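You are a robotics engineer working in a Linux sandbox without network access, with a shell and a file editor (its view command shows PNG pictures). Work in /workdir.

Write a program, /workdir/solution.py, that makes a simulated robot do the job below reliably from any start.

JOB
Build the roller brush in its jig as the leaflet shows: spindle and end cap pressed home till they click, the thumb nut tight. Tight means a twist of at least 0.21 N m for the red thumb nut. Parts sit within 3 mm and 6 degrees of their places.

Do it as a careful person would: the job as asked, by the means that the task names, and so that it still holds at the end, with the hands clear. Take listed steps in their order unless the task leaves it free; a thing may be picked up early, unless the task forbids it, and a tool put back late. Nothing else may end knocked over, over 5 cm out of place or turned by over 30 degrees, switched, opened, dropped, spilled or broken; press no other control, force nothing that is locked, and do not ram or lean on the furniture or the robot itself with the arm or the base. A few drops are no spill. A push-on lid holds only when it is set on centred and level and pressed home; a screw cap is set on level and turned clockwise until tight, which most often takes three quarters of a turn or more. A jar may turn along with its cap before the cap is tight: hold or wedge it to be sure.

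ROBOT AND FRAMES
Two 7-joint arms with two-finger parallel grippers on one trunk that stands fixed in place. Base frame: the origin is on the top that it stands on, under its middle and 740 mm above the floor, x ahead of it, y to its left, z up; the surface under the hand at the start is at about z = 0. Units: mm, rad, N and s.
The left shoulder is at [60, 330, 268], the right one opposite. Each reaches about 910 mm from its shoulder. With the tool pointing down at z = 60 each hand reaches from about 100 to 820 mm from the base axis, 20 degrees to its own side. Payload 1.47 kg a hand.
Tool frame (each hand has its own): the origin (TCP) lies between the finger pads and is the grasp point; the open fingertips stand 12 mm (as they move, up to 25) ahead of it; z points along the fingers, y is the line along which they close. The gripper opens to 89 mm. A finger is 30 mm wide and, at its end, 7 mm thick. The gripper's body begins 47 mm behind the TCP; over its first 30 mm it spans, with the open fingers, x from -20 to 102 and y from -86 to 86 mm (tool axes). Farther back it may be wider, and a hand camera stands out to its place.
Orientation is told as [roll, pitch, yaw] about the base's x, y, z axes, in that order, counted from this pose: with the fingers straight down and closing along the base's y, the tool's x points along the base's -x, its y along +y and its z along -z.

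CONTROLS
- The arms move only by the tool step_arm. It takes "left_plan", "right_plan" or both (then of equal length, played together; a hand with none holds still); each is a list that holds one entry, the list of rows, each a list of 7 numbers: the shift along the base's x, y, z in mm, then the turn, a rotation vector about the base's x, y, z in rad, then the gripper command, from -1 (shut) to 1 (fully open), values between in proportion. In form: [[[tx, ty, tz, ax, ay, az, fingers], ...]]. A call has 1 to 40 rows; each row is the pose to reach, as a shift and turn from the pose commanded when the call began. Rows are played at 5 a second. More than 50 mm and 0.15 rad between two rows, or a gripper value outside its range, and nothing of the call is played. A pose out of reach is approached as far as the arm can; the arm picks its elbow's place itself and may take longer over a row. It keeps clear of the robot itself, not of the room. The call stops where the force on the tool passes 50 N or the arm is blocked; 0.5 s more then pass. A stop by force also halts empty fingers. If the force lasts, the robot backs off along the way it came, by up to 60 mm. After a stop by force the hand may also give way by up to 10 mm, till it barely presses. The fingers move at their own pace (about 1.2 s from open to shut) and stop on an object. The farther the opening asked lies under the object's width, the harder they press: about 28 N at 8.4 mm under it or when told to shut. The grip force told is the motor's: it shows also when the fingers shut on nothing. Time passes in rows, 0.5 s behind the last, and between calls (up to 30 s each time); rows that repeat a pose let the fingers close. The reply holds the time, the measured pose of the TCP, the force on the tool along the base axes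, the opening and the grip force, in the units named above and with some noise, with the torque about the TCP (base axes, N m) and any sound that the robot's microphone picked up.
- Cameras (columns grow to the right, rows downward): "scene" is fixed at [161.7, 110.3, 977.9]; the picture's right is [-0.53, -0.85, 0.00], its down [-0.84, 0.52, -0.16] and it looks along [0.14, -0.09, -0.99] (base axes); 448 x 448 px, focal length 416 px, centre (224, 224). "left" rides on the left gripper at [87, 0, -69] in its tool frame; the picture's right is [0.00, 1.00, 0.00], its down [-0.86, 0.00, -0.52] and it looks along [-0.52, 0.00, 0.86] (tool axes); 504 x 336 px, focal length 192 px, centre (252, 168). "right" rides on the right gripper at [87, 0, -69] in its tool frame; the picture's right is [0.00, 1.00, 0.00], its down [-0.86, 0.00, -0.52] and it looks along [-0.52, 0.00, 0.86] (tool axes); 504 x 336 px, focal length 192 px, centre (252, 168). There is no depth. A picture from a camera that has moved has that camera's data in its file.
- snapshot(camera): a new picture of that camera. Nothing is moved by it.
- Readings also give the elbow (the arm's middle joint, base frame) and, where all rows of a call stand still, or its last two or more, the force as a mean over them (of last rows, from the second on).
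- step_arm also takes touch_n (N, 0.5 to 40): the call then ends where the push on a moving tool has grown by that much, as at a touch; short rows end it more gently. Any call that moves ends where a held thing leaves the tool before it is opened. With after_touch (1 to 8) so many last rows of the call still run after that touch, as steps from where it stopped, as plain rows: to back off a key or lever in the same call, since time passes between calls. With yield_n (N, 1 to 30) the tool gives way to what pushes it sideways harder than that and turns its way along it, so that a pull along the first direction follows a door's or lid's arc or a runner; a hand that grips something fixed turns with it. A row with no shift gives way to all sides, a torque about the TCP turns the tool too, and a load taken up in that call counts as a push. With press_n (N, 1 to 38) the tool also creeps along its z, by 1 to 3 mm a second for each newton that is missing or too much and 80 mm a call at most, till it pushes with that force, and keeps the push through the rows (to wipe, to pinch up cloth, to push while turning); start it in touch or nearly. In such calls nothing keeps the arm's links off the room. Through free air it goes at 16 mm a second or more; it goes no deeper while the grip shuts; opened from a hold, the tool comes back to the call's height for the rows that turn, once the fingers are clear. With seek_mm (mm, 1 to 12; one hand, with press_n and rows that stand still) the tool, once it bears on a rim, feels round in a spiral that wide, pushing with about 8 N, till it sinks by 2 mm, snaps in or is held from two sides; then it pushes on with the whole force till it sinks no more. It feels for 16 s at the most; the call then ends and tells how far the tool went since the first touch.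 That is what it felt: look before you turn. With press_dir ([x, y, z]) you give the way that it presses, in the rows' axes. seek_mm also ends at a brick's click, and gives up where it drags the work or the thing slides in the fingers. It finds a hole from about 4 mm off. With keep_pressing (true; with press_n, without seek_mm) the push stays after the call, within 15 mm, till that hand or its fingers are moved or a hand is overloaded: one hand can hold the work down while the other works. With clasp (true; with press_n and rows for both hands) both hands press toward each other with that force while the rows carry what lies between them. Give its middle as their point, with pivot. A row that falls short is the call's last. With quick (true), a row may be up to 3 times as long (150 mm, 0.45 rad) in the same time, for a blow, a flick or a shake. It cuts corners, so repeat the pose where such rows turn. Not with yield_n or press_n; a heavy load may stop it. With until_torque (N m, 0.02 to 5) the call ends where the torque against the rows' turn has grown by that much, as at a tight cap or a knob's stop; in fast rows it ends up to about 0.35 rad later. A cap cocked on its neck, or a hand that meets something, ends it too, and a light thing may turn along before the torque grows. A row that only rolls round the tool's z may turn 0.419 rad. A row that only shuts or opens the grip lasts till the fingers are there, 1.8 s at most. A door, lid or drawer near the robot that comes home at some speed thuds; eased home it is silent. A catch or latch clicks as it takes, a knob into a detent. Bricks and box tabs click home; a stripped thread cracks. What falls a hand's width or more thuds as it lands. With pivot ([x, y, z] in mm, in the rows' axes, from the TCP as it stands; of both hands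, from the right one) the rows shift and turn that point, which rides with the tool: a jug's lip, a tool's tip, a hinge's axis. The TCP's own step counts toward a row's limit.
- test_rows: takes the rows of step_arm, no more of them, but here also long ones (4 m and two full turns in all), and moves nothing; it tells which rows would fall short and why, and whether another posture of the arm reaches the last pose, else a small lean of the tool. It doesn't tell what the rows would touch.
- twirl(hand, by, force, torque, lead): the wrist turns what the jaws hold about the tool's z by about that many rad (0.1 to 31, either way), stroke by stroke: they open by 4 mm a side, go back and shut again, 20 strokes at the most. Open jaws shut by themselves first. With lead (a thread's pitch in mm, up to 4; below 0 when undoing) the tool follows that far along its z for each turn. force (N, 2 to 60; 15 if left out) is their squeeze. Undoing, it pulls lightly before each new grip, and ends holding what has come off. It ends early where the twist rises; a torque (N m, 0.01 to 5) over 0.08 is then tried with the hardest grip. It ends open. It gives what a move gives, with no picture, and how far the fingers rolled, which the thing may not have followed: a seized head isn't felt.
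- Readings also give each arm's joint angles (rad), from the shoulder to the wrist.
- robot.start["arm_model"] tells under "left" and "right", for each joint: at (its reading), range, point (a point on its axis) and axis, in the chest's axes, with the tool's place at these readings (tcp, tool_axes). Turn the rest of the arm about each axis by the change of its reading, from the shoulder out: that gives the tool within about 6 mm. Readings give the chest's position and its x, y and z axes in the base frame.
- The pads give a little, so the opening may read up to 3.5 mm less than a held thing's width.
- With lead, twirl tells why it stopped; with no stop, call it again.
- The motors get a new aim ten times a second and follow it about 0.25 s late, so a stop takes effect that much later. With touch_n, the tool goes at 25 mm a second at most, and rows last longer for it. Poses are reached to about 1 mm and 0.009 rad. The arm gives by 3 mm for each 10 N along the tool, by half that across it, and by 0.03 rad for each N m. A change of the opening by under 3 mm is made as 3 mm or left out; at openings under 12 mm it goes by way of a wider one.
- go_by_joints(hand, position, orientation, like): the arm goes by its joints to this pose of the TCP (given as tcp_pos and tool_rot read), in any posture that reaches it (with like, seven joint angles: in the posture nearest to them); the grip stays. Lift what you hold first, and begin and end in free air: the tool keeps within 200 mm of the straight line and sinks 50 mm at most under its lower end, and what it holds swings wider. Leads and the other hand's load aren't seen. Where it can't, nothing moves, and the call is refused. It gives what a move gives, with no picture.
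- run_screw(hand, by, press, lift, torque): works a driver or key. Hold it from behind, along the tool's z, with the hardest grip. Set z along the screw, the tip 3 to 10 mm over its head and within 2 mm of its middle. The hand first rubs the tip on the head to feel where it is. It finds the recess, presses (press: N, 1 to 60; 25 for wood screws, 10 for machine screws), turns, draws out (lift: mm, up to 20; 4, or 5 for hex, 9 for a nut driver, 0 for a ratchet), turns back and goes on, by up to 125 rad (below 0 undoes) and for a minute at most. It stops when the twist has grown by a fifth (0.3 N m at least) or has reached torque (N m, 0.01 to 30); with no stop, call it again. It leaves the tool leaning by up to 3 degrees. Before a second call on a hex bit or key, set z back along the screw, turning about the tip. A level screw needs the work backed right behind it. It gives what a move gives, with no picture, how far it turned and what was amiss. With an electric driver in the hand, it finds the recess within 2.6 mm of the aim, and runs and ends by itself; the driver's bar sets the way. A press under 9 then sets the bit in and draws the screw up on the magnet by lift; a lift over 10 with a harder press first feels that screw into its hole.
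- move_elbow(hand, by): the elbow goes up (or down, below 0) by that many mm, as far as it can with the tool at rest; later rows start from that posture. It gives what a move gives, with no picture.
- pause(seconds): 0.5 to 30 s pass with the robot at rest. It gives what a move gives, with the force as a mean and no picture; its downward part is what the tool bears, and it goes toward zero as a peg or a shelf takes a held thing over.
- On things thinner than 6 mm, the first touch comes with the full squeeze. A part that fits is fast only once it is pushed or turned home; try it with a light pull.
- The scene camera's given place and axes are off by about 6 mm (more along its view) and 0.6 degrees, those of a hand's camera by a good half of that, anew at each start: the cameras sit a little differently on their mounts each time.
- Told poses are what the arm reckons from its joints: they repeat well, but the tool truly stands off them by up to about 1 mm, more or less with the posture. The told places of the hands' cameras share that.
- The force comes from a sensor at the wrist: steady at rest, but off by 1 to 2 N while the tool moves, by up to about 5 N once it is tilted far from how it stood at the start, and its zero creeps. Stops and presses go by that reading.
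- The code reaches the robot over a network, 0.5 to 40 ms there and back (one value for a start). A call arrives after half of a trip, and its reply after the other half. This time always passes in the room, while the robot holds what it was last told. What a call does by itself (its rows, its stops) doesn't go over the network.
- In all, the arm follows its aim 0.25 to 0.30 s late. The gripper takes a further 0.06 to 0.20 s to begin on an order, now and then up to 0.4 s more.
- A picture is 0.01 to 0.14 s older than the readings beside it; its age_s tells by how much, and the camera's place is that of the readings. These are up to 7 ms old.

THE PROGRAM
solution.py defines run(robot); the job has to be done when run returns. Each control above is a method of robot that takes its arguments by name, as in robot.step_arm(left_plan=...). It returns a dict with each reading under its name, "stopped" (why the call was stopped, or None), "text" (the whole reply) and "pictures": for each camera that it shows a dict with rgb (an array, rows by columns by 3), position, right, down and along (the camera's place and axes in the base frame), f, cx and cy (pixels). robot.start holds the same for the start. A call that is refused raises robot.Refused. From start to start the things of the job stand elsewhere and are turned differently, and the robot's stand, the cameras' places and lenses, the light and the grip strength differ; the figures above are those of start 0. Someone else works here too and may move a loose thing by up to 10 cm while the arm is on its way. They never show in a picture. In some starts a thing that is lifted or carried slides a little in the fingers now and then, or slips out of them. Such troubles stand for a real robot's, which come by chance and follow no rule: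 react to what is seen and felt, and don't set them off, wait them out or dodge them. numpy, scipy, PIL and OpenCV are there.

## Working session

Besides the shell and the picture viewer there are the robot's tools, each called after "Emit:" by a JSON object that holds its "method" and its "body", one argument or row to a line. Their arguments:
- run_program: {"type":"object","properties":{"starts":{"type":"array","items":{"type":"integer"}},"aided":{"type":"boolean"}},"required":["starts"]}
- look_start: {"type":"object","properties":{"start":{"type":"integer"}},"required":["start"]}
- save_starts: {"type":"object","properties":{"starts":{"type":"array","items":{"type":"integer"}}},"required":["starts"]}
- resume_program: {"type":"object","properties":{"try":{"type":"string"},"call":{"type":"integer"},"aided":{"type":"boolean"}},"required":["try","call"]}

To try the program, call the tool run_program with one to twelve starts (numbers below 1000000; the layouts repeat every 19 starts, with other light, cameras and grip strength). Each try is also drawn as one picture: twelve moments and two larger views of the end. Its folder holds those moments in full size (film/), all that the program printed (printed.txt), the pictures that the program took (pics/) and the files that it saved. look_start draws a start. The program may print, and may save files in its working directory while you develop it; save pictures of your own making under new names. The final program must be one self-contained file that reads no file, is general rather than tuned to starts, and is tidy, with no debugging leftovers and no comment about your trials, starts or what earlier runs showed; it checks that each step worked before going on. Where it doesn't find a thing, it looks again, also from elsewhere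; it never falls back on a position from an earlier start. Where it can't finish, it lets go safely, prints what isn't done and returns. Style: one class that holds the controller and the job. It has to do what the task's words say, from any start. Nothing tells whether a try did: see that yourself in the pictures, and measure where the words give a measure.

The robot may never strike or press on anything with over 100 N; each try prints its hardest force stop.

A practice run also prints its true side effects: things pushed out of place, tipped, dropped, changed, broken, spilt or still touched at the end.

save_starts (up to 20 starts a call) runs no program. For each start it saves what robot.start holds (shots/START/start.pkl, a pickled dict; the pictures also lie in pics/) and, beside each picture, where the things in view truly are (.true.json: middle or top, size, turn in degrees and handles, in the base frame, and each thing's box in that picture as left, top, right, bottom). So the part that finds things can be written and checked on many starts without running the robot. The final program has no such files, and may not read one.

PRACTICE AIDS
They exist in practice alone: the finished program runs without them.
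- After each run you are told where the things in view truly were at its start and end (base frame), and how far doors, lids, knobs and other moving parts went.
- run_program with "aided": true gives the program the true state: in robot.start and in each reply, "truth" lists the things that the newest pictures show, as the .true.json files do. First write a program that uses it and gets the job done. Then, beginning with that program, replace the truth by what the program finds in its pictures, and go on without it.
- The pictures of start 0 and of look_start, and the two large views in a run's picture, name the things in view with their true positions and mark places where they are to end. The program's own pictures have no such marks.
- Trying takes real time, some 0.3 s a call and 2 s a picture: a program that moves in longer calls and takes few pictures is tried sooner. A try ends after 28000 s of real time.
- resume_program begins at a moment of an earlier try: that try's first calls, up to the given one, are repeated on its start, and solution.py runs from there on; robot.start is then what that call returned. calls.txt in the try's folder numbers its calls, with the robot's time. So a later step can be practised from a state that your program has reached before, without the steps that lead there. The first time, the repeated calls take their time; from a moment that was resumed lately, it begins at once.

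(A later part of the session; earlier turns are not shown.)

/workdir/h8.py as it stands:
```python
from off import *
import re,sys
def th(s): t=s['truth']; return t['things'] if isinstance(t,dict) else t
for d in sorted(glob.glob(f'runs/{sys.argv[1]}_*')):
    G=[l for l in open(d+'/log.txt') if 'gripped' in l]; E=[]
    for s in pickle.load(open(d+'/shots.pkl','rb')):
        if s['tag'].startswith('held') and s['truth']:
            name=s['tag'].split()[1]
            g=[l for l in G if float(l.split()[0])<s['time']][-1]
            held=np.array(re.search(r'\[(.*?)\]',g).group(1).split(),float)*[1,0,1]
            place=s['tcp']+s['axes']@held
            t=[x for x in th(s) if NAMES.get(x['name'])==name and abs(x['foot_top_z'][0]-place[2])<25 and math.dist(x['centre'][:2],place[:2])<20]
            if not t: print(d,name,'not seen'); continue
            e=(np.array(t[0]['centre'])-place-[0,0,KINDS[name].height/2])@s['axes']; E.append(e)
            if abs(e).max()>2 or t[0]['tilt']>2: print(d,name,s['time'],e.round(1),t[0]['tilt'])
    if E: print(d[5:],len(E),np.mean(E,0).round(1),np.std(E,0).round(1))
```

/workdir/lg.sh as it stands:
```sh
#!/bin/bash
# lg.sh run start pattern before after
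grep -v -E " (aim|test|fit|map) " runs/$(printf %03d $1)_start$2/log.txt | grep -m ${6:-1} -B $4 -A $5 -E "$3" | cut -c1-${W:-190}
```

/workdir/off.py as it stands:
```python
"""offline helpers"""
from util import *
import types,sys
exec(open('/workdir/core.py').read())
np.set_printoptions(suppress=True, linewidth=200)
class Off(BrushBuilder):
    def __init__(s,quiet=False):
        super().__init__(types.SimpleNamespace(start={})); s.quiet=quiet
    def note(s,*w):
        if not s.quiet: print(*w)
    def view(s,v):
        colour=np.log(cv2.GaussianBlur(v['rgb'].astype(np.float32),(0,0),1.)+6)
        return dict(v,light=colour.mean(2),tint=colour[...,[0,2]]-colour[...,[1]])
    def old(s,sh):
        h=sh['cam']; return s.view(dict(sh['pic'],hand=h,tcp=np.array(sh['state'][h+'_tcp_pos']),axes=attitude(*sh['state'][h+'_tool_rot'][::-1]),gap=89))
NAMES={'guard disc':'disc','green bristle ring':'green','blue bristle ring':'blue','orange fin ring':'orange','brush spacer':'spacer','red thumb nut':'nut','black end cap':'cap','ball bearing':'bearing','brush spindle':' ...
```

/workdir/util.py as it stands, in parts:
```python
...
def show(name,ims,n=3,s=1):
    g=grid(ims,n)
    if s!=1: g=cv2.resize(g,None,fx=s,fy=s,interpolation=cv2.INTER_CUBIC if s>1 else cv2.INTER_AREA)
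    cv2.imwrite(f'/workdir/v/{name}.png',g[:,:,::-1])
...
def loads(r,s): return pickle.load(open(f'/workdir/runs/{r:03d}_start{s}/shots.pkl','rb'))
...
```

Emit:
{"method": "run_program", "body": {
  "starts": [20,22,23,24,25,28,29,30,34,35,36,37],
  "aided": true
}}

```text
start 20: the program ran to its end; ended at 801 s after 733 calls; force stops 0; side effects: none; picture: runs/022_start20/film.png
truly, at the start (base frame, mm): guard disc middle [269.0, 216.0, 4.0], turned 66.0 degrees; green bristle ring middle [37.0, 203.0, 10.0], turned -142.0 degrees; brush spacer middle [445.0, -161.0, 5.0], turned 17.0 degrees; blue bristle ring middle [185.0, 312.0, 10.0], turned -96.0 degrees; brush spacer middle [155.0, 224.0, 5.0], turned 139.0 degrees; orange fin ring middle [396.0, 195.0, 10.0], turned -1.0 degrees; brush spacer middle [233.0, 36.0, 5.0], turned -124.0 degrees; blue bristle ring middle [391.0, 401.0, 10.0], turned 94.0 degrees; brush spacer middle [264.0, -81.0, 5.0], turned -117.0 degrees; green bristle ring middle [303.0, 372.0, 10.0], turned -11.0 degrees; guard disc middle [416.0, 54.0, 4.0], turned 47.0 degrees; ball bearing middle [353.0, -33.0, 40.0], turned -92.0 degrees; brush spindle middle [350.0, -93.0, 112.0], turned -92.0 degrees; red thumb nut middle [99.0, 112.0, 6.0], turned 10.0 degrees; black end cap middle [205.0, -51.0, 10.0], turned 79.0 degrees; roller brush leaflet middle [600.0, 32.0, 133.0], turned -93.0 degrees
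truly, at the end (base frame, mm): guard disc middle [310.0, 110.0, 39.0], turned 63.0 degrees; green bristle ring middle [132.0, 180.0, 10.0], turned -81.0 degrees; brush spacer middle [310.0, 110.0, 157.0], turned 90.0 degrees; blue bristle ring middle [310.0, 110.0, 83.0], turned -151.0 degrees; orange fin ring middle [310.0, 110.0, 113.0], turned -32.0 degrees; blue bristle ring middle [310.0, 110.0, 142.0], turned 93.0 degrees; green bristle ring middle [310.0, 110.0, 53.0], turned -30.0 degrees; guard disc middle [416.0, 54.0, 4.0], turned 47.0 degrees; ball bearing middle [353.0, -33.0, 40.0], turned -92.0 degrees; brush spindle middle [310.0, 110.0, 114.0], turned -90.0 degrees; red thumb nut middle [99.0, 112.0, 6.0], turned 10.0 degrees; black end cap middle [205.0, -51.0, 10.0], turned 79.0 degrees; spindle block middle [351.0, -68.0, 21.0], turned -92.0 degrees; green bottle middle [370.0, -340.0, 61.0], turned -90.0 degrees; blue bottle middle [290.0, -340.0, 61.0], turned -90.0 degrees; dip tube middle [358.0, -250.0, 71.0], turned -90.0 degrees
Setback: the green can't be taken upright.
Setback: the green can't be taken upright.
Setback: the green can't be taken upright.
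Setback: the green can't be taken upright.
Setback: the green can't be taken upright.
GAVE UP green the green can't be taken upright

start 22: the program ran to its end; ended at 728 s after 381 calls; force stops 0; side effects: none; picture: runs/022_start22/film.png
truly, at the start (base frame, mm): green bristle ring middle [247.0, 484.0, 10.0], turned -125.0 degrees; brush spacer middle [220.0, 25.0, 5.0], turned 15.0 degrees; blue bristle ring middle [421.0, 303.0, 10.0], turned 52.0 degrees; brush spacer middle [438.0, 135.0, 5.0], turned -152.0 degrees; orange fin ring middle [514.0, 315.0, 10.0], turned 17.0 degrees; brush spacer middle [419.0, 193.0, 5.0], turned 153.0 degrees; blue bristle ring middle [513.0, 181.0, 10.0], turned -137.0 degrees; brush spacer middle [335.0, 315.0, 5.0], turned -166.0 degrees; green bristle ring middle [329.0, 443.0, 10.0], turned -98.0 degrees; guard disc middle [517.0, 73.0, 4.0], turned 87.0 degrees; ball bearing middle [455.0, -16.0, 40.0], turned -79.0 degrees; brush spindle middle [466.0, -75.0, 112.0], turned -79.0 degrees; red thumb nut middle [340.0, -54.0, 6.0], turned 121.0 degrees; black end cap middle [282.0, 57.0, 10.0], turned 1.0 degrees; dip tube middle [408.0, -200.0, 71.0], turned -90.0 degrees; dip tube middle [465.0, -200.0, 71.0], turned -90.0 degrees
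truly, at the end (base frame, mm): guard disc middle [360.0, 160.0, 187.0], turned 131.0 degrees; green bristle ring middle [360.0, 160.0, 173.0], turned -153.0 degrees; brush spacer middle [360.0, 160.0, 158.0], turned 37.0 degrees; blue bristle ring middle [360.0, 160.0, 143.0], turned 30.0 degrees; brush spacer middle [360.0, 160.0, 98.0], turned -126.0 degrees; orange fin ring middle [360.0, 160.0, 113.0], turned 29.0 degrees; brush spacer middle [360.0, 161.0, 68.0], turned 174.0 degrees; blue bristle ring middle [360.0, 160.0, 83.0], turned 153.0 degrees; brush spacer middle [360.0, 160.0, 128.0], turned -158.0 degrees; green bristle ring middle [360.0, 160.0, 53.0], turned -89.0 degrees; guard disc middle [360.0, 160.0, 39.0], turned 150.0 degrees; red thumb nut middle [360.0, 160.0, 197.0], turned 59.0 degrees; black end cap middle [360.0, 160.0, 215.0], turned 2.0 degrees; blue neck ring middle [255.0, -404.0, 5.0], turned -90.0 degrees; blue bottle middle [340.0, -290.0, 61.0], turned -90.0 degrees; green bottle middle [420.0, -290.0, 61.0], turned -90.0 degrees
DONE

start 23: the program ran to its end; ended at 941 s after 551 calls; force stops 0; side effects: none; picture: runs/022_start23/film.png
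truly, at the start (base frame, mm): guard disc middle [391.0, 324.0, 4.0], turned -33.0 degrees; green bristle ring middle [61.0, 76.0, 10.0], turned 180.0 degrees; brush spacer middle [154.0, 193.0, 5.0], turned -177.0 degrees; blue bristle ring middle [201.0, 483.0, 10.0], turned 49.0 degrees; brush spacer middle [210.0, 291.0, 5.0], turned -19.0 degrees; orange fin ring middle [480.0, 431.0, 10.0], turned -157.0 degrees; brush spacer middle [79.0, 170.0, 5.0], turned 149.0 degrees; blue bristle ring middle [172.0, 87.0, 10.0], turned 93.0 degrees; brush spacer middle [132.0, 0.0, 5.0], turned -4.0 degrees; green bristle ring middle [217.0, 392.0, 10.0], turned -31.0 degrees; guard disc middle [343.0, 74.0, 4.0], turned -11.0 degrees; ball bearing middle [323.0, -23.0, 40.0], turned -93.0 degrees; brush spindle middle [320.0, -83.0, 112.0], turned -93.0 degrees; red thumb nut middle [371.0, 199.0, 6.0], turned 30.0 degrees; black end cap middle [314.0, 159.0, 10.0], turned -91.0 degrees; dip tube middle [422.0, -200.0, 71.0], turned -90.0 degrees
truly, at the end (base frame, mm): guard disc middle [260.0, 160.0, 187.0], turned -11.0 degrees; green bristle ring middle [260.0, 160.0, 53.0], turned -91.0 degrees; blue bristle ring middle [260.0, 160.0, 143.0], turned -31.0 degrees; brush spacer middle [260.0, 160.0, 98.0], turned -60.0 degrees; orange fin ring middle [260.0, 160.0, 113.0], turned 149.0 degrees; brush spacer middle [260.0, 160.0, 128.0], turned 81.0 degrees; blue bristle ring middle [260.0, 160.0, 83.0], turned 91.0 degrees; green bristle ring middle [260.0, 160.0, 173.0], turned 150.0 degrees; guard disc middle [260.0, 160.0, 39.0], turned -10.0 degrees; ball bearing middle [260.0, 160.0, 206.0], turned -93.0 degrees; red thumb nut middle [260.0, 160.0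, 197.0], turned -8.0 degrees; black end cap middle [314.0, 159.0, 10.0], turned -91.0 degrees; roller brush leaflet middle [573.0, 150.0, 133.0], turned -90.0 degrees; spindle block middle [321.0, -58.0, 21.0], turned -93.0 degrees; sprayer leaflet middle [569.0, -500.0, 133.0], turned -90.0 degrees; yellow bottle middle [400.0, -290.0, 61.0], turned -90.0 degrees
Setback: the orange sticks.
Setback: something is in the way of the cap.
Setback: the left arm fell short.
GAVE UP cap the left arm fell short

start 24: the program ran to its end; ended at 902 s after 493 calls; force stops 0; side effects: none; picture: runs/022_start24/film.png
truly, at the start (base frame, mm): guard disc middle [421.0, 442.0, 4.0], turned 151.0 degrees; green bristle ring middle [304.0, 458.0, 10.0], turned -169.0 degrees; brush spacer middle [322.0, 71.0, 5.0], turned 97.0 degrees; blue bristle ring middle [99.0, 167.0, 10.0], turned 12.0 degrees; brush spacer middle [296.0, -11.0, 5.0], turned 178.0 degrees; orange fin ring middle [346.0, 188.0, 10.0], turned 22.0 degrees; brush spacer middle [342.0, 284.0, 5.0], turned -118.0 degrees; blue bristle ring middle [206.0, 256.0, 10.0], turned -122.0 degrees; brush spacer middle [118.0, -37.0, 5.0], turned 70.0 degrees; green bristle ring middle [231.0, 24.0, 10.0], turned 81.0 degrees; ball bearing middle [370.0, -5.0, 40.0], turned -90.0 degrees; brush spindle middle [370.0, -65.0, 112.0], turned -90.0 degrees; red thumb nut middle [119.0, 58.0, 6.0], turned 120.0 degrees; black end cap middle [164.0, -189.0, 10.0], turned 121.0 degrees; dip tube middle [422.0, -200.0, 71.0], turned -90.0 degrees; sprayer leaflet middle [569.0, -500.0, 133.0], turned -90.0 degrees
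truly, at the end (base frame, mm): guard disc middle [260.0, 160.0, 39.0], turned 148.0 degrees; green bristle ring middle [260.0, 160.0, 173.0], turned -151.0 degrees; blue bristle ring middle [260.0, 160.0, 143.0], turned -27.0 degrees; orange fin ring middle [260.0, 160.0, 113.0], turned 22.0 degrees; blue bristle ring middle [260.0, 160.0, 83.0], turned -150.0 degrees; green bristle ring middle [260.0, 160.0, 53.0], turned 90.0 degrees; guard disc middle [260.0, 160.0, 187.0], turned -37.0 degrees; red thumb nut middle [260.0, 160.0, 197.0], turned 81.0 degrees; black end cap middle [260.0, 160.0, 215.0], turned 63.0 degrees; sprayer leaflet middle [569.0, -500.0, 133.0], turned -90.0 degrees; green bottle middle [320.0, -290.0, 61.0], turned -90.0 degrees; yellow bottle middle [400.0, -290.0, 61.0], turned -90.0 degrees; blue bottle middle [240.0, -290.0, 61.0], turned -90.0 degrees; dip tube middle [308.0, -200.0, 71.0], turned -90.0 degrees; dip tube middle [365.0, -200.0, 71.0], turned -90.0 degrees; blue neck ring middle [155.0, -404.0, 5.0], turned -90.0 degrees
Setback: the cap isn't where it was seen.
DONE

start 25: the program ran to its end; ended at 747 s after 415 calls; force stops 0; side effects: none; picture: runs/022_start25/film.png
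truly, at the start (base frame, mm): guard disc middle [453.0, 391.0, 4.0], turned -74.0 degrees; green bristle ring middle [317.0, -4.0, 10.0], turned -34.0 degrees; brush spacer middle [416.0, 58.0, 5.0], turned 162.0 degrees; blue bristle ring middle [331.0, 327.0, 10.0], turned -3.0 degrees; brush spacer middle [335.0, -111.0, 5.0], turned -5.0 degrees; orange fin ring middle [253.0, 344.0, 10.0], turned -83.0 degrees; blue bristle ring middle [334.0, 243.0, 10.0], turned 4.0 degrees; brush spacer middle [168.0, -19.0, 5.0], turned -120.0 degrees; green bristle ring middle [426.0, 287.0, 10.0], turned -34.0 degrees; guard disc middle [429.0, 154.0, 4.0], turned 54.0 degrees; ball bearing middle [478.0, -57.0, 40.0], turned -90.0 degrees; brush spindle middle [478.0, -117.0, 112.0], turned -90.0 degrees; red thumb nut middle [396.0, -47.0, 6.0], turned 85.0 degrees; black end cap middle [484.0, 78.0, 10.0], turned 34.0 degrees; dip tube middle [465.0, -250.0, 71.0], turned -90.0 degrees; roller brush leaflet middle [645.0, 78.0, 133.0], turned -87.0 degrees
truly, at the end (base frame, mm): guard disc middle [360.0, 110.0, 187.0], turned -74.0 degrees; green bristle ring middle [360.0, 110.0, 53.0], turned -24.0 degrees; brush spacer middle [360.0, 110.0, 68.0], turned 151.0 degrees; blue bristle ring middle [360.0, 110.0, 143.0], turned -31.0 degrees; brush spacer middle [360.0, 110.0, 98.0], turned 3.0 degrees; orange fin ring middle [360.0, 110.0, 113.0], turned -149.0 degrees; brush spacer middle [360.0, 110.0, 158.0], turned -174.0 degrees; blue bristle ring middle [360.0, 110.0, 83.0], turned 34.0 degrees; brush spacer middle [360.0, 110.0, 128.0], turned -122.0 degrees; green bristle ring middle [360.0, 110.0, 173.0], turned -30.0 degrees; guard disc middle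 [360.0, 110.0, 39.0], turned 67.0 degrees; red thumb nut middle [360.0, 110.0, 197.0], turned 49.0 degrees; black end cap middle [360.0, 110.0, 215.0], turned 36.0 degrees; blue bottle middle [340.0, -340.0, 61.0], turned -90.0 degrees; green bottle middle [420.0, -340.0, 61.0], turned -90.0 degrees; blue neck ring middle [255.0, -454.0, 5.0], turned -90.0 degrees
Setback: something is in the way of the orange.
DONE

start 28: the program ran to its end; ended at 280 s after 199 calls; force stops 0; side effects: rb spacer1 is still touched; picture: runs/022_start28/film.png
truly, at the start (base frame, mm): guard disc middle [321.0, 521.0, 4.0], turned 153.0 degrees; brush spacer middle [417.0, 79.0, 5.0], turned -146.0 degrees; blue bristle ring middle [197.0, 474.0, 10.0], turned 178.0 degrees; brush spacer middle [32.0, 148.0, 5.0], turned 180.0 degrees; orange fin ring middle [340.0, 434.0, 10.0], turned 173.0 degrees; brush spacer middle [283.0, -126.0, 5.0], turned 152.0 degrees; blue bristle ring middle [342.0, 174.0, 10.0], turned -5.0 degrees; brush spacer middle [150.0, 41.0, 5.0], turned -90.0 degrees; green bristle ring middle [320.0, 276.0, 10.0], turned -150.0 degrees; guard disc middle [202.0, -85.0, 4.0], turned -159.0 degrees; ball bearing middle [370.0, -5.0, 40.0], turned -90.0 degrees; brush spindle middle [370.0, -65.0, 112.0], turned -90.0 degrees; red thumb nut middle [273.0, -24.0, 6.0], turned 134.0 degrees; black end cap middle [212.0, 25.0, 10.0], turned -180.0 degrees; dip tube middle [422.0, -200.0, 71.0], turned -90.0 degrees; sprayer leaflet middle [569.0, -500.0, 133.0], turned -90.0 degrees
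truly, at the end (base frame, mm): guard disc middle [321.0, 521.0, 4.0], turned 153.0 degrees; green bristle ring middle [108.0, 449.0, 10.0], turned -16.0 degrees; brush spacer middle [260.0, 160.0, 98.0], turned -140.0 degrees; blue bristle ring middle [197.0, 474.0, 10.0], turned 178.0 degrees; brush spacer middle [33.0, 149.0, 118.0], turned 180.0 degrees; orange fin ring middle [260.0, 160.0, 113.0], turned 151.0 degrees; brush spacer middle [283.0, -126.0, 5.0], turned 152.0 degrees; blue bristle ring middle [260.0, 160.0, 83.0], turned -31.0 degrees; brush spacer middle [260.0, 160.0, 68.0], turned -91.0 degrees; green bristle ring middle [260.0, 160.0, 53.0], turned -151.0 degrees; guard disc middle [260.0, 160.0, 39.0], turned -140.0 degrees; ball bearing middle [370.0, -5.0, 40.0], turned -90.0 degrees; brush spindle middle [260.0, 160.0, 114.0], turned -90.0 degrees; red thumb nut middle [273.0, -24.0, 6.0], turned 134.0 degrees; black end cap middle [212.0, 25.0, 10.0], turned -180.0 degrees; spindle block middle [370.0, -40.0, 21.0], turned -90.0 degrees
Setback: the right arm fell short.
GAVE UP spacer the right arm fell short

start 29: the program ran to its end; ended at 608 s after 310 calls; force stops 0; side effects: none; picture: runs/022_start29/film.png
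truly, at the start (base frame, mm): guard disc middle [425.0, 158.0, 4.0], turned -114.0 degrees; green bristle ring middle [532.0, 319.0, 10.0], turned 170.0 degrees; brush spacer middle [347.0, -120.0, 5.0], turned -153.0 degrees; blue bristle ring middle [202.0, 199.0, 10.0], turned 176.0 degrees; brush spacer middle [292.0, -87.0, 5.0], turned -85.0 degrees; orange fin ring middle [273.0, 349.0, 10.0], turned -102.0 degrees; brush spacer middle [439.0, 76.0, 5.0], turned 62.0 degrees; blue bristle ring middle [336.0, 223.0, 10.0], turned 24.0 degrees; brush spacer middle [224.0, -75.0, 5.0], turned -6.0 degrees; green bristle ring middle [289.0, 6.0, 10.0], turned 170.0 degrees; guard disc middle [284.0, 98.0, 4.0], turned 8.0 degrees; ball bearing middle [503.0, -88.0, 40.0], turned -102.0 degrees; brush spindle middle [490.0, -147.0, 112.0], turned -102.0 degrees; red thumb nut middle [160.0, 48.0, 6.0], turned 107.0 degrees; black end cap middle [329.0, -175.0, 10.0], turned 171.0 degrees; dip tube middle [408.0, -350.0, 71.0], turned -90.0 degrees
truly, at the end (base frame, mm): guard disc middle [360.0, 11.0, 187.0], turned -115.0 degrees; green bristle ring middle [360.0, 10.0, 173.0], turned 150.0 degrees; brush spacer middle [360.0, 10.0, 128.0], turned -151.0 degrees; blue bristle ring middle [360.0, 10.0, 143.0], turned 150.0 degrees; brush spacer middle [360.0, 10.0, 98.0], turned -83.0 degrees; orange fin ring middle [360.0, 10.0, 113.0], turned -93.0 degrees; brush spacer middle [360.0, 10.0, 68.0], turned 52.0 degrees; blue bristle ring middle [360.0, 10.0, 83.0], turned 26.0 degrees; brush spacer middle [360.0, 10.0, 158.0], turned -6.0 degrees; green bristle ring middle [360.0, 10.0, 53.0], turned 152.0 degrees; guard disc middle [360.0, 10.0, 39.0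], turned 9.0 degrees; ball bearing middle [360.0, 10.0, 206.0], turned -102.0 degrees; brush spindle middle [360.0, 10.0, 114.0], turned -90.0 degrees; red thumb nut middle [360.0, 10.0, 197.0], turned 75.0 degrees; black end cap middle [360.0, 10.0, 215.0], turned 171.0 degrees; dip tube middle [408.0, -350.0, 71.0], turned -90.0 degrees
DONE

start 30: the program crashed; ended at 377 s after 280 calls; force stops 1, the hardest at 54 N; side effects: none; picture: runs/022_start30/film.png
truly, at the start (base frame, mm): guard disc middle [400.0, 60.0, 4.0], turned 79.0 degrees; green bristle ring middle [324.0, 281.0, 10.0], turned 65.0 degrees; brush spacer middle [68.0, -241.0, 5.0], turned -147.0 degrees; blue bristle ring middle [23.0, 183.0, 10.0], turned 2.0 degrees; brush spacer middle [261.0, -142.0, 5.0], turned -36.0 degrees; orange fin ring middle [327.0, 423.0, 10.0], turned -7.0 degrees; brush spacer middle [433.0, -237.0, 5.0], turned -82.0 degrees; blue bristle ring middle [218.0, 109.0, 10.0], turned 123.0 degrees; brush spacer middle [116.0, 60.0, 5.0], turned -26.0 degrees; green bristle ring middle [359.0, 173.0, 10.0], turned 173.0 degrees; guard disc middle [327.0, -63.0, 4.0], turned -24.0 degrees; ball bearing middle [420.0, -105.0, 40.0], turned -90.0 degrees; brush spindle middle [420.0, -165.0, 112.0], turned -90.0 degrees; red thumb nut middle [206.0, -169.0, 6.0], turned -149.0 degrees; black end cap middle [321.0, -189.0, 10.0], turned -84.0 degrees; dip tube middle [472.0, -300.0, 71.0], turned -90.0 degrees
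truly, at the end (base frame, mm): guard disc middle [310.0, 60.0, 39.0], turned 89.0 degrees; green bristle ring middle [324.0, 281.0, 10.0], turned 65.0 degrees; brush spacer middle [68.0, -241.0, 5.0], turned -147.0 degrees; blue bristle ring middle [23.0, 183.0, 10.0], turned 2.0 degrees; orange fin ring middle [310.0, 60.0, 113.0], turned -32.0 degrees; brush spacer middle [433.0, -237.0, 5.0], turned -82.0 degrees; blue bristle ring middle [310.0, 60.0, 83.0], turned 149.0 degrees; green bristle ring middle [310.0, 60.0, 53.0], turned 149.0 degrees; guard disc middle [327.0, -63.0, 4.0], turned -24.0 degrees; ball bearing middle [420.0, -105.0, 40.0], turned -90.0 degrees; brush spindle middle [310.0, 60.0, 114.0], turned -90.0 degrees; red thumb nut middle [206.0, -169.0, 6.0], turned -149.0 degrees; black end cap middle [321.0, -189.0, 10.0], turned -84.0 degrees; green bottle middle [370.0, -390.0, 61.0], turned -90.0 degrees; blue bottle middle [290.0, -390.0, 61.0], turned -90.0 degrees; dip tube middle [358.0, -300.0, 71.0], turned -90.0 degrees
Setback: the fingers didn't close on the spacer.
Setback: no hand reaches the spacer.
Traceback (most recent call last):
  File "solution.py", line 932, in build
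    self.mount_part(name)
    ~~~~~~~~~~~~~~~^^^^^^
  File "solution.py", line 872, in mount_part
    self.release(self.put_on(name, self.seat(name) + 2.5))
                 ~~~~~~~~~~~^^^^^^^^^^^^^^^^^^^^^^^^^^^^^
  File "solution.py", line 795, in put_on
    hand = self.fetch(name)
  File "solution.py", line 723, in fetch
    hand = self.pick(name)
  File "solution.py", line 657, in pick
    hand, pose = self.plan_grasp(name, place)
                 ~~~~~~~~~~~~~~~^^^^^^^^^^^^^
  File "solution.py", line 606, in plan_grasp
    raise Setback(f"no hand reaches the {name}")
<run_path>.Setback: no hand reaches the spacer

During handling of the above exception, another exception occurred:

Traceback (most recent call last):
  File "solution.py", line 970, in run
    try: b.build(); print('DONE')
         ~~~~~~~^^
  File "solution.py", line 939, in build
    if not self.recover(name):
           ~~~~~~~~~~~~^^^^^^
  File "solution.py", line 962, in recover
    return super().recover(name)
           ~~~~~~~~~~~~~~~^^^^^^
  File "solution.py", line 914, in recover
    self.unwind(hand)
    ~~~~~~~~~~~^^^^^^
  File "solution.py", line 216, in unwind
    side, pose = SIDE[hand], PARK[hand]
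                 ~~~~^^^^^^
KeyError: None

start 34: the program ran to its end; ended at 629 s after 327 calls; force stops 1, the hardest at 60 N; side effects: none; picture: runs/022_start34/film.png
truly, at the start (base frame, mm): guard disc middle [430.0, 85.0, 4.0], turned 54.0 degrees; green bristle ring middle [367.0, -92.0, 10.0], turned 35.0 degrees; brush spacer middle [468.0, -74.0, 5.0], turned 97.0 degrees; blue bristle ring middle [188.0, 165.0, 10.0], turned -107.0 degrees; brush spacer middle [367.0, -264.0, 5.0], turned 44.0 degrees; orange fin ring middle [368.0, 262.0, 10.0], turned 5.0 degrees; brush spacer middle [320.0, -184.0, 5.0], turned 112.0 degrees; blue bristle ring middle [285.0, 116.0, 10.0], turned -92.0 degrees; brush spacer middle [205.0, -207.0, 5.0], turned -164.0 degrees; green bristle ring middle [502.0, 278.0, 10.0], turned -44.0 degrees; guard disc middle [490.0, 2.0, 4.0], turned 83.0 degrees; ball bearing middle [445.0, -200.0, 40.0], turned -80.0 degrees; brush spindle middle [456.0, -259.0, 112.0], turned -80.0 degrees; red thumb nut middle [167.0, -96.0, 6.0], turned 73.0 degrees; black end cap middle [166.0, -4.0, 10.0], turned 4.0 degrees; dip tube middle [465.0, -350.0, 71.0], turned -90.0 degrees
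truly, at the end (base frame, mm): guard disc middle [360.0, 10.0, 39.0], turned 62.0 degrees; green bristle ring middle [360.0, 10.0, 53.0], turned 28.0 degrees; blue bristle ring middle [360.0, 10.0, 143.0], turned -152.0 degrees; orange fin ring middle [360.0, 10.0, 113.0], turned 29.0 degrees; blue bristle ring middle [360.0, 10.0, 83.0], turned -84.0 degrees; green bristle ring middle [360.0, 10.0, 173.0], turned -30.0 degrees; guard disc middle [360.0, 10.0, 187.0], turned 83.0 degrees; ball bearing middle [360.0, 10.0, 206.0], turned -80.0 degrees; brush spindle middle [360.0, 10.0, 114.0], turned -90.0 degrees; red thumb nut middle [360.0, 10.0, 197.0], turned 55.0 degrees; black end cap middle [360.0, 10.0, 215.0], turned -51.0 degrees; dip tube middle [408.0, -350.0, 71.0], turned -90.0 degrees; blue bottle middle [340.0, -440.0, 61.0], turned -90.0 degrees; green bottle middle [420.0, -440.0, 61.0], turned -90.0 degrees; dip tube middle [465.0, -350.0, 71.0], turned -90.0 degrees; small red funnel middle [255.0, -405.0, 34.0], turned -90.0 degrees
DONE

start 35: the program ran to its end; ended at 610 s after 317 calls; force stops 0; side effects: none; picture: runs/022_start35/film.png
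truly, at the start (base frame, mm): guard disc middle [484.0, 405.0, 4.0], turned -23.0 degrees; green bristle ring middle [280.0, 404.0, 10.0], turned 56.0 degrees; brush spacer middle [203.0, 363.0, 5.0], turned 52.0 degrees; blue bristle ring middle [520.0, 483.0, 10.0], turned -90.0 degrees; brush spacer middle [303.0, 312.0, 5.0], turned -108.0 degrees; orange fin ring middle [448.0, 314.0, 10.0], turned -165.0 degrees; brush spacer middle [284.0, 108.0, 5.0], turned 32.0 degrees; blue bristle ring middle [275.0, 241.0, 10.0], turned -103.0 degrees; brush spacer middle [258.0, 16.0, 5.0], turned -170.0 degrees; green bristle ring middle [465.0, 141.0, 10.0], turned -75.0 degrees; guard disc middle [368.0, 43.0, 4.0], turned 63.0 degrees; ball bearing middle [483.0, -50.0, 40.0], turned -106.0 degrees; brush spindle middle [466.0, -108.0, 112.0], turned -106.0 degrees; red thumb nut middle [184.0, -40.0, 6.0], turned -55.0 degrees; black end cap middle [368.0, -39.0, 10.0], turned 86.0 degrees; dip tube middle [465.0, -200.0, 71.0], turned -90.0 degrees
truly, at the end (base frame, mm): guard disc middle [360.0, 160.0, 187.0], turned -24.0 degrees; green bristle ring middle [360.0, 160.0, 173.0], turned 30.0 degrees; brush spacer middle [360.0, 160.0, 158.0], turned 64.0 degrees; blue bristle ring middle [360.0, 160.0, 143.0], turned -91.0 degrees; brush spacer middle [360.0, 160.0, 98.0], turned -105.0 degrees; orange fin ring middle [360.0, 160.0, 113.0], turned -150.0 degrees; brush spacer middle [360.0, 160.0, 68.0], turned 38.0 degrees; blue bristle ring middle [360.0, 160.0, 83.0], turned -90.0 degrees; brush spacer middle [360.0, 160.0, 128.0], turned -150.0 degrees; green bristle ring middle [360.0, 160.0, 53.0], turned -91.0 degrees; guard disc middle [360.0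, 160.0, 39.0], turned 66.0 degrees; ball bearing middle [360.0, 160.0, 206.0], turned -108.0 degrees; brush spindle middle [360.0, 160.0, 114.0], turned -91.0 degrees; red thumb nut middle [360.0, 160.0, 197.0], turned -103.0 degrees; black end cap middle [360.0, 160.0, 215.0], turned 84.0 degrees; blue neck ring middle [255.0, -404.0, 5.0], turned -90.0 degrees
DONE

start 36: the program ran to its end; ended at 353 s after 264 calls; force stops 0; side effects: none; picture: runs/022_start36/film.png
truly, at the start (base frame, mm): guard disc middle [340.0, 302.0, 4.0], turned 46.0 degrees; green bristle ring middle [143.0, 68.0, 10.0], turned -52.0 degrees; brush spacer middle [460.0, 23.0, 5.0], turned -158.0 degrees; blue bristle ring middle [51.0, 143.0, 10.0], turned -124.0 degrees; brush spacer middle [270.0, -285.0, 5.0], turned -155.0 degrees; orange fin ring middle [431.0, 158.0, 10.0], turned -113.0 degrees; brush spacer middle [346.0, -280.0, 5.0], turned 47.0 degrees; blue bristle ring middle [234.0, -149.0, 10.0], turned 91.0 degrees; brush spacer middle [246.0, -59.0, 5.0], turned 8.0 degrees; green bristle ring middle [262.0, 126.0, 10.0], turned -138.0 degrees; guard disc middle [133.0, -86.0, 4.0], turned -114.0 degrees; ball bearing middle [453.0, -139.0, 40.0], turned -87.0 degrees; brush spindle middle [456.0, -199.0, 112.0], turned -87.0 degrees; red thumb nut middle [328.0, 57.0, 6.0], turned -3.0 degrees; black end cap middle [157.0, -188.0, 10.0], turned -34.0 degrees; spindle block middle [455.0, -174.0, 21.0], turned -87.0 degrees
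truly, at the end (base frame, mm): guard disc middle [340.0, 302.0, 4.0], turned 46.0 degrees; green bristle ring middle [143.0, 68.0, 10.0], turned -52.0 degrees; brush spacer middle [460.0, 23.0, 5.0], turned -158.0 degrees; blue bristle ring middle [51.0, 143.0, 10.0], turned -124.0 degrees; brush spacer middle [270.0, -285.0, 5.0], turned -155.0 degrees; orange fin ring middle [431.0, 158.0, 10.0], turned -113.0 degrees; brush spacer middle [346.0, -280.0, 5.0], turned 47.0 degrees; blue bristle ring middle [234.0, -149.0, 10.0], turned 91.0 degrees; brush spacer middle [246.0, -59.0, 5.0], turned 8.0 degrees; green bristle ring middle [262.0, 126.0, 10.0], turned -138.0 degrees; guard disc middle [133.0, -86.0, 4.0], turned -114.0 degrees; ball bearing middle [453.0, -139.0, 40.0], turned -87.0 degrees; brush spindle middle [310.0, -40.0, 115.0], turned -90.0 degrees; red thumb nut middle [328.0, 57.0, 6.0], turned -3.0 degrees; black end cap middle [157.0, -188.0, 10.0], turned -34.0 degrees; spindle block middle [454.0, -174.0, 21.0], turned -87.0 degrees
Setback: the spindle slipped out of the fingers.
Setback: the fingers didn't close on the spindle.
Setback: the fingers didn't close on the spindle.
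Setback: the fingers didn't close on the spindle.
Setback: the fingers didn't close on the spindle.
GAVE UP spindle the fingers didn't close on the spindle

start 37: the program ran to its end; ended at 679 s after 352 calls; force stops 0; side effects: none; picture: runs/022_start37/film.png
truly, at the start (base frame, mm): guard disc middle [281.0, 257.0, 4.0], turned 5.0 degrees; green bristle ring middle [142.0, 238.0, 10.0], turned 172.0 degrees; brush spacer middle [231.0, 99.0, 5.0], turned 111.0 degrees; blue bristle ring middle [282.0, 475.0, 10.0], turned -100.0 degrees; brush spacer middle [143.0, 171.0, 5.0], turned -9.0 degrees; orange fin ring middle [414.0, 188.0, 10.0], turned -77.0 degrees; brush spacer middle [436.0, -24.0, 5.0], turned 50.0 degrees; blue bristle ring middle [539.0, 388.0, 10.0], turned 151.0 degrees; brush spacer middle [186.0, -132.0, 5.0], turned 52.0 degrees; green bristle ring middle [451.0, 286.0, 10.0], turned -125.0 degrees; guard disc middle [202.0, 13.0, 4.0], turned 118.0 degrees; ball bearing middle [354.0, -108.0, 40.0], turned -90.0 degrees; brush spindle middle [354.0, -168.0, 112.0], turned -90.0 degrees; red thumb nut middle [405.0, 65.0, 6.0], turned -2.0 degrees; black end cap middle [233.0, 166.0, 10.0], turned 93.0 degrees; roller brush leaflet middle [619.0, 110.0, 133.0], turned -90.0 degrees
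truly, at the end (base frame, mm): guard disc middle [310.0, 111.0, 187.0], turned 3.0 degrees; green bristle ring middle [310.0, 110.0, 53.0], turned 151.0 degrees; blue bristle ring middle [310.0, 110.0, 143.0], turned -90.0 degrees; orange fin ring middle [310.0, 110.0, 113.0], turned -90.0 degrees; blue bristle ring middle [310.0, 110.0, 83.0], turned 89.0 degrees; green bristle ring middle [310.0, 110.0, 173.0], turned -90.0 degrees; guard disc middle [310.0, 110.0, 39.0], turned 120.0 degrees; ball bearing middle [310.0, 110.0, 206.0], turned -91.0 degrees; brush spindle middle [310.0, 110.0, 114.0], turned -90.0 degrees; red thumb nut middle [310.0, 110.0, 197.0], turned -45.0 degrees; black end cap middle [310.0, 110.0, 215.0], turned 93.0 degrees; blue bottle middle [290.0, -340.0, 61.0], turned -90.0 degrees; green bottle middle [370.0, -340.0, 61.0], turned -90.0 degrees; dip tube middle [358.0, -250.0, 71.0], turned -90.0 degrees; yellow bottle middle [450.0, -340.0, 61.0], turned -90.0 degrees; dip tube middle [415.0, -250.0, 71.0], turned -90.0 degrees
Setback: the fingers didn't close on the spacer.
DONE
```

```bash
cd /workdir; python3 h8.py 022 | grep runs; echo 36; W=260 ./lg.sh 22 36 SETBACK 7 1; echo 20; grep -v -E " (aim|fit|map|spots) " runs/022_start20/log.txt | grep -B40 -m1 SETBACK | cut -c1-150 | sed -n '1,22p'
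```

```text
runs/022_start23 green 557.4 [ 2.1 -0.3  0.1] 0
runs/022_start29 blue 279.9 [-0.6 -0.7  6.3] 1
runs/022_start35 orange 232.0 [-0.2  0.4  3.5] 1
runs/022_start35 green 324.2 [0.  0.4 4.1] 0
36
  87.9 spots orange [(0.93, [430.0, 160.0])]
  87.9 spots nut [(0.84, [328.0, 58.0])]
  87.9 spots disc [(0.95, [132.0, -82.0]), (0.94, [340.0, 302.0]), (0.53, [560.0, 155.0]), (0.44, [90.0, -298.0]), (0.39, [550.0, -2.0])]
  87.9 spots cap [(0.92, [158.0, -188.0]), (0.39, [180.0, 415.0]), (0.34, [140.0, 420.0]), (0.32, [275.0, -275.0]), (0.31, [458.0, 32.0])]
  87.9 spots spacer [(0.93, [270.0, -285.0]), (0.92, [462.0, 22.0]), (0.92, [248.0, -58.0]), (0.92, [348.0, -280.0]), (0.63, [32.0, -18.0])]
  99.0 plan right [ 456.   -201.    178.1    -1.05    0.  ] turn 1.4 room 25.1 cost -3.4
 107.3 gripped spindle 12.1 [ -0.57   0.22 171.3 ] [ 457.3  -199.6   177.3    -1.04    0.  ]
 111.0 SETBACK the spindle slipped out of the fingers
 111.0 TEXT .004, 0.0, -1.054] | right_ft_force: [0.1, -0.5, -1.1] | right_torque: [0.03, 0.0, 0.0] | right_grip_width: 7.6 | right_grasp_force: 23.5 | right_joint angles: [0.11, -0.37, 0.681, 2.318, 0.255, 1.131, -1.443] | right_elbow: [-11.0, -305.0, 556.1] 
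20
 390.1 test right [130.   180.    30.4    0.26   0.  ] the other arm; short by 4.0 mm and 0.0 rad; no clear posture reaches the last pose from here; i
 390.1 test right [130.   180.    30.4    0.61   0.  ] other arm; short by 18.0 mm and 0.035 rad; no clear posture reaches the last pose from here; it
 390.1 test right [130.   180.    30.4   -0.09   0.  ] other arm; short by 15.0 mm and 0.017 rad; no clear posture reaches the last pose from here; it
 390.1 test right [130.   180.    30.4   -0.44   0.  ] other arm; short by 45.0 mm and 0.035 rad; no clear posture reaches the last pose from here; it
 390.1 test right [130.   180.    30.4    0.96   0.  ] other arm; short by 24.0 mm and 0.052 rad; no clear posture reaches the last pose from here; it
 390.1 test right [130.   180.    30.4   -1.66   0.  ] the other arm; short by 4.0 mm and 0.0 rad; no clear posture reaches the last pose from here; i
 390.1 test right [130.   180.    30.4   -2.01   0.  ]  other arm; short by 23.0 mm and 0.017 rad; no clear posture reaches the last pose from here; i
 390.1 test right [130.   180.    30.4   -2.36   0.  ]  other arm; short by 24.0 mm and 0.035 rad; no clear posture reaches the last pose from here; i
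 390.1 test right [130.   180.    30.4   -2.71   0.  ] e other arm; short by 9.0 mm and 0.017 rad; no clear posture reaches the last pose from here; i
 390.1 test right [130.   180.    30.4   -3.23   0.  ]  other arm; short by 167.0 mm and 0.0 rad; no clear posture reaches the last pose from here; it
 390.1 test right [130.   180.    30.4   -3.58   0.  ]  other arm; short by 147.0 mm and 0.0 rad; no clear posture reaches the last pose from here; it
 390.1 test right [130.  180.   30.4  -4.1   0. ]  other arm; short by 148.0 mm and 0.0 rad; no clear posture reaches the last pose from here; it does
 390.1 test right [130.   180.    30.4   -4.45   0.  ] e other arm; short by 136.0 mm and 0.0 rad; no clear posture reaches the last pose from here; i
 390.1 test right [130.   180.    30.4   -0.79   0.  ] he other arm; short by 44.0 mm and 0.017 rad; no clear posture reaches the last pose from here;
 390.1 plan left [128.07 180.26  34.69  -0.14   0.45] turn 1.0 room 12.9 cost 5.0
 398.4 gripped green 52.0 [-16.94   0.01  30.26] [129.1  181.9   34.6   -0.13   0.44]
 398.4 plan left [128.07 180.26  34.69  -0.14   0.45] turn 1.0 room 12.9 cost 5.0
 398.4 aside [130. 180.   0.]
 403.3 stopped stopped in row 1 (left hand): the force on the tool changed by as much as was asked; the commanded pose now lies on the row's line [128
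 404.4 released green [128.7 180.5  34.6] []
 409.4 test right [130.   180.    30.4    0.26   0.  ] the other arm; short by 4.0 mm and 0.0 rad; no clear posture reaches the last pose from here; i
 409.4 test right [130.   180.    30.4    0.61   0.  ] other arm; short by 15.0 mm and 0.035 rad; no clear posture reaches the last pose from here; it
```

```bash
cd /workdir && echo 28; grep -v -E " (aim|fit|map|spots|test) " runs/022_start28/log.txt | tail -9 | cut -c1-330; echo 30; grep -E "test" runs/022_start30/log.txt | tail -4 | cut -c1-200;  grep -c ELBOW runs/022*/log.txt | tr '\n' ' '
```

```text
28
 251.5 gripped orange 50.9 [ 0.02  0.14 31.1 ] [339.3  434.1   31.1    1.53   0.  ]
 255.3 inspect orange 1.0 50.9
 260.1 lowered orange [259.5 160.  150.4] 149.89981970694012 [0.2, 0.4, 0.4]
 261.3 released orange [259.5 159.9 181.5] []
 262.8 shows orange 103 0.92
 266.2 plan right [ 32.5 147.5  26.9   0.8   0. ] turn 0.8 room 9.2 cost -2.4
 277.6 gripped spacer 29.2 [ 0.26  0.71 27.6 ] [ 33.1  148.3   27.6    0.81  -0.  ]
 278.8 SETBACK the right arm fell short
 278.8 TEXT _joint angles: [-0.712, -0.202, 2.311, 2.136, 0.195, 0.874, -2.463] | right_elbow: [13.8, -239.1, 547.9] | right hand out of reach, approached as far as the arm can: row 3 (row 3: the arm would meet the other arm; short by 19.0 mm and 0.0 rad) | right joints allow a turn about the tool's z of: [0.175, 0.0] | chest po
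30
 377.1 test left [36.48 -8.75 30.11 -1.    0.8 ] left hand would fall short: row 6 (row 6: the arm would meet the robot's body; short by 42.0 mm and 0.0 rad; no clear posture reaches the last pose fro
 377.1 test right [38.37  2.02 30.11  0.66  0.8 ] right hand would fall short: row 6 (row 6: the arm would meet the robot's body; short by 35.0 mm and 0.0 rad; no clear posture reaches the last pose f
 377.1 test right [35.32  4.35 30.11  1.18  0.8 ] right hand would fall short: row 5, 6 (row 5: the arm would meet the other arm; short by 139.0 mm and 0.0 rad; no clear posture reaches the last pose 
 377.1 test right [37.02 -8.37 30.11 -0.91  0.8 ] right hand would fall short: row 4, 5 (row 4: the arm would meet the robot's body; short by 123.0 mm and 0.0 rad; no clear posture reaches the last po
runs/022_start20/log.txt:28 runs/022_start22/log.txt:10 runs/022_start23/log.txt:28 runs/022_start24/log.txt:53 runs/022_start25/log.txt:13 runs/022_start28/log.txt:10 runs/022_start29/log.txt:6 runs/022_start30/log.txt:8 runs/022_start34/log.txt:0 runs/022_start35/log.txt:4 runs/022_start36/log.txt:0 runs/022_start37/log.txt:15 
```

```bash
cd /workdir && grep -A3 -m1 "gripped spindle" runs/022_start36/log.txt | cut -c1-700; grep -n -E " (10[6-9]|11[0-4])\.[0-9] s" runs/022_start36/calls.txt | tr '\n' ';'; cat > h13.py <<'E'
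from off import *
def th(s): t=s['truth']; return t['things'] if isinstance(t,dict) else t
S=loads(22,36); s=[s for s in S if s['tag']=='setback'][0]; print(s['tcp'],[t for t in th(s) if 'spindle' in t['name']])
ims=[s['rgb'][60:336,130:374]]+[[q for q in loads(22,k) if q['tag']=='held spindle'][0]['rgb'][60:336,130:374] for k in (34,35,29,37)]
show('sp',ims,5,1.1)
E
python3 h13.py; grep -h -A4 -E "inspect [a-z]+ ([2-9]|1[0-9])" runs/022*/log.txt | grep -v aim | cut -c1-130; grep -h ELBOW runs/022*/log.txt | tr -d '[]' | sort -k6 -n | head -8 | cut -c1-170
```

```text
 107.3 gripped spindle 12.1 [ -0.57   0.22 171.3 ] [ 457.3  -199.6   177.3    -1.04    0.  ]
 111.0 SETBACK the spindle slipped out of the fingers
 111.0 TEXT .004, 0.0, -1.054] | right_ft_force: [0.1, -0.5, -1.1] | right_torque: [0.03, 0.0, 0.0] | right_grip_width: 7.6 | right_grasp_force: 23.5 | right_joint angles: [0.11, -0.37, 0.681, 2.318, 0.255, 1.131, -1.443] | right_elbow: [-11.0, -305.0, 556.1] | right joints allow a turn about the tool's z of: [5.061, -1.745] | chest position: [-0.0, -0.0, 268.0] | chest axes: [[1.0, 0.0, 0.0], [0.0, 1.0, 0.0], [0.0, 0.0, 1.0]]
 139.2 spots green [(0.94, [262.0, 128.0]), (0.94, [145.0, 70.0])]
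76:76 107.3 s step_arm;77:77 108.5 s step_arm;78:78 111.0 s step_arm;79:79 111.0 s snapshot;80:80 112.0 s step_arm;[310.8 -38.5 230.1] [{'name': 'brush spindle', 'centre': [310.0, -39.0, 131.0], 'size': [24.0, 24.0, 212.0], 'yaw': -90.0, 'tilt': 0, 'foot_top_z': [25.0, 237.0]}, {'name': 'spindle block', 'centre': [454.0, -174.0, 21.0], 'size': [120.0, 70.0, 41.0], 'yaw': -87.0, 'tilt': 0, 'foot_top_z': [0.0, 41.0]}]
 680.7 inspect bearing 4.75 21.6
 683.9 stopped stopped in row 1 (right hand): the force on the tool changed by as much as was asked; the commanded pose now lies o
 683.9 lowered bearing [360.2 160.5 213.5] 200 [-0.1, 0.4, 0.3]
--
 700.4 inspect bearing 4.75 22.0
 702.8 stopped stopped in row 1 (left hand): the force on the tool changed by as much as was asked; the commanded pose now lies on
 702.8 lowered bearing [360.2 109.4 213.7] 200 [0.7, 0.0, -0.2]
 706.9 seek [359.59634124 109.79997756 197.85064093] stopped in row 3 (left hand): it sank and bears again, or is held from two si
--
 279.9 inspect blue 6.25 52.4
 279.9 fit [359.2   11.18] off [-0.35  0.36] r 6.13 yaw 41.2 score 0.96 res 0.036
--
 350.6 inspect disc 2.0 53.5
--
 232.0 inspect orange 4.0 50.5
 232.0 fit [360.73 160.64] off [0.44 1.02] r 6.19 yaw 15.3 score 1.11 res 0.063
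 236.9 lowered orange [360.2 160.  146.3] 146.29922982129665 [0.1, -0.1, 0.4]
 238.1 released orange [360.3 160.1 181.1] []
--
 324.2 inspect green 3.5 52.1
 324.2 fit [361.38 159.91] off [-0.   -0.07] r 6.17 yaw 56.0 score 1.15 res 0.069
 328.8 lowered green [360.8 160.  164. ] 164 [0.2, 0.0, 0.5]
 330.0 released green [360.8 160.2 197.8] []
 393.3 ELBOW left -234.2  295.1  241.1 128.4  153.7   49.6    4.53   0.45 0.059, -1.672, 1.527, 2.747, 1.127, 1.784, 1.77
 412.7 ELBOW left -189.1  491.9  242.  230.7  518.2   53.7    2.01   0.   0.4, -1.684, -1.429, 2.862, -1.464, 1.719, -1.011
 534.2 ELBOW left -232.9  280.2  250.2 148.6  153.8   52.6    4.45   0.45 0.007, -1.639, 1.531, 2.745, 1.107, 1.71, 1.665
 901.8 ELBOW left 167.9 607.1 257.9 330.1 500.1 339.1   1.2   0.  1.878, -1.772, -0.374, 2.0, -1.056, 2.717, -0.998
 411.5 ELBOW left -180.   505.   259.1 229.9  519.7  114.2    2.02  -0.   0.468, -1.672, -1.173, 2.8, -1.227, 1.796, -0.979
 397.1 ELBOW left -229.9  264.9  266.1 123.6  122.4  113.     4.53   0.44 -0.049, -1.623, 1.311, 2.606, 0.927, 1.852, 1.759
 538.4 ELBOW left -229.   259.1  273.  139.9  122.4  116.4    4.46   0.45 -0.07, -1.6, 1.312, 2.611, 0.906, 1.791, 1.679
 391.6 ELBOW left -102.   579.1  283.8 303.7  456.3   60.7    1.65  -0.   0.819, -1.545, -1.407, 2.794, -1.408, 1.606, -1.012
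```

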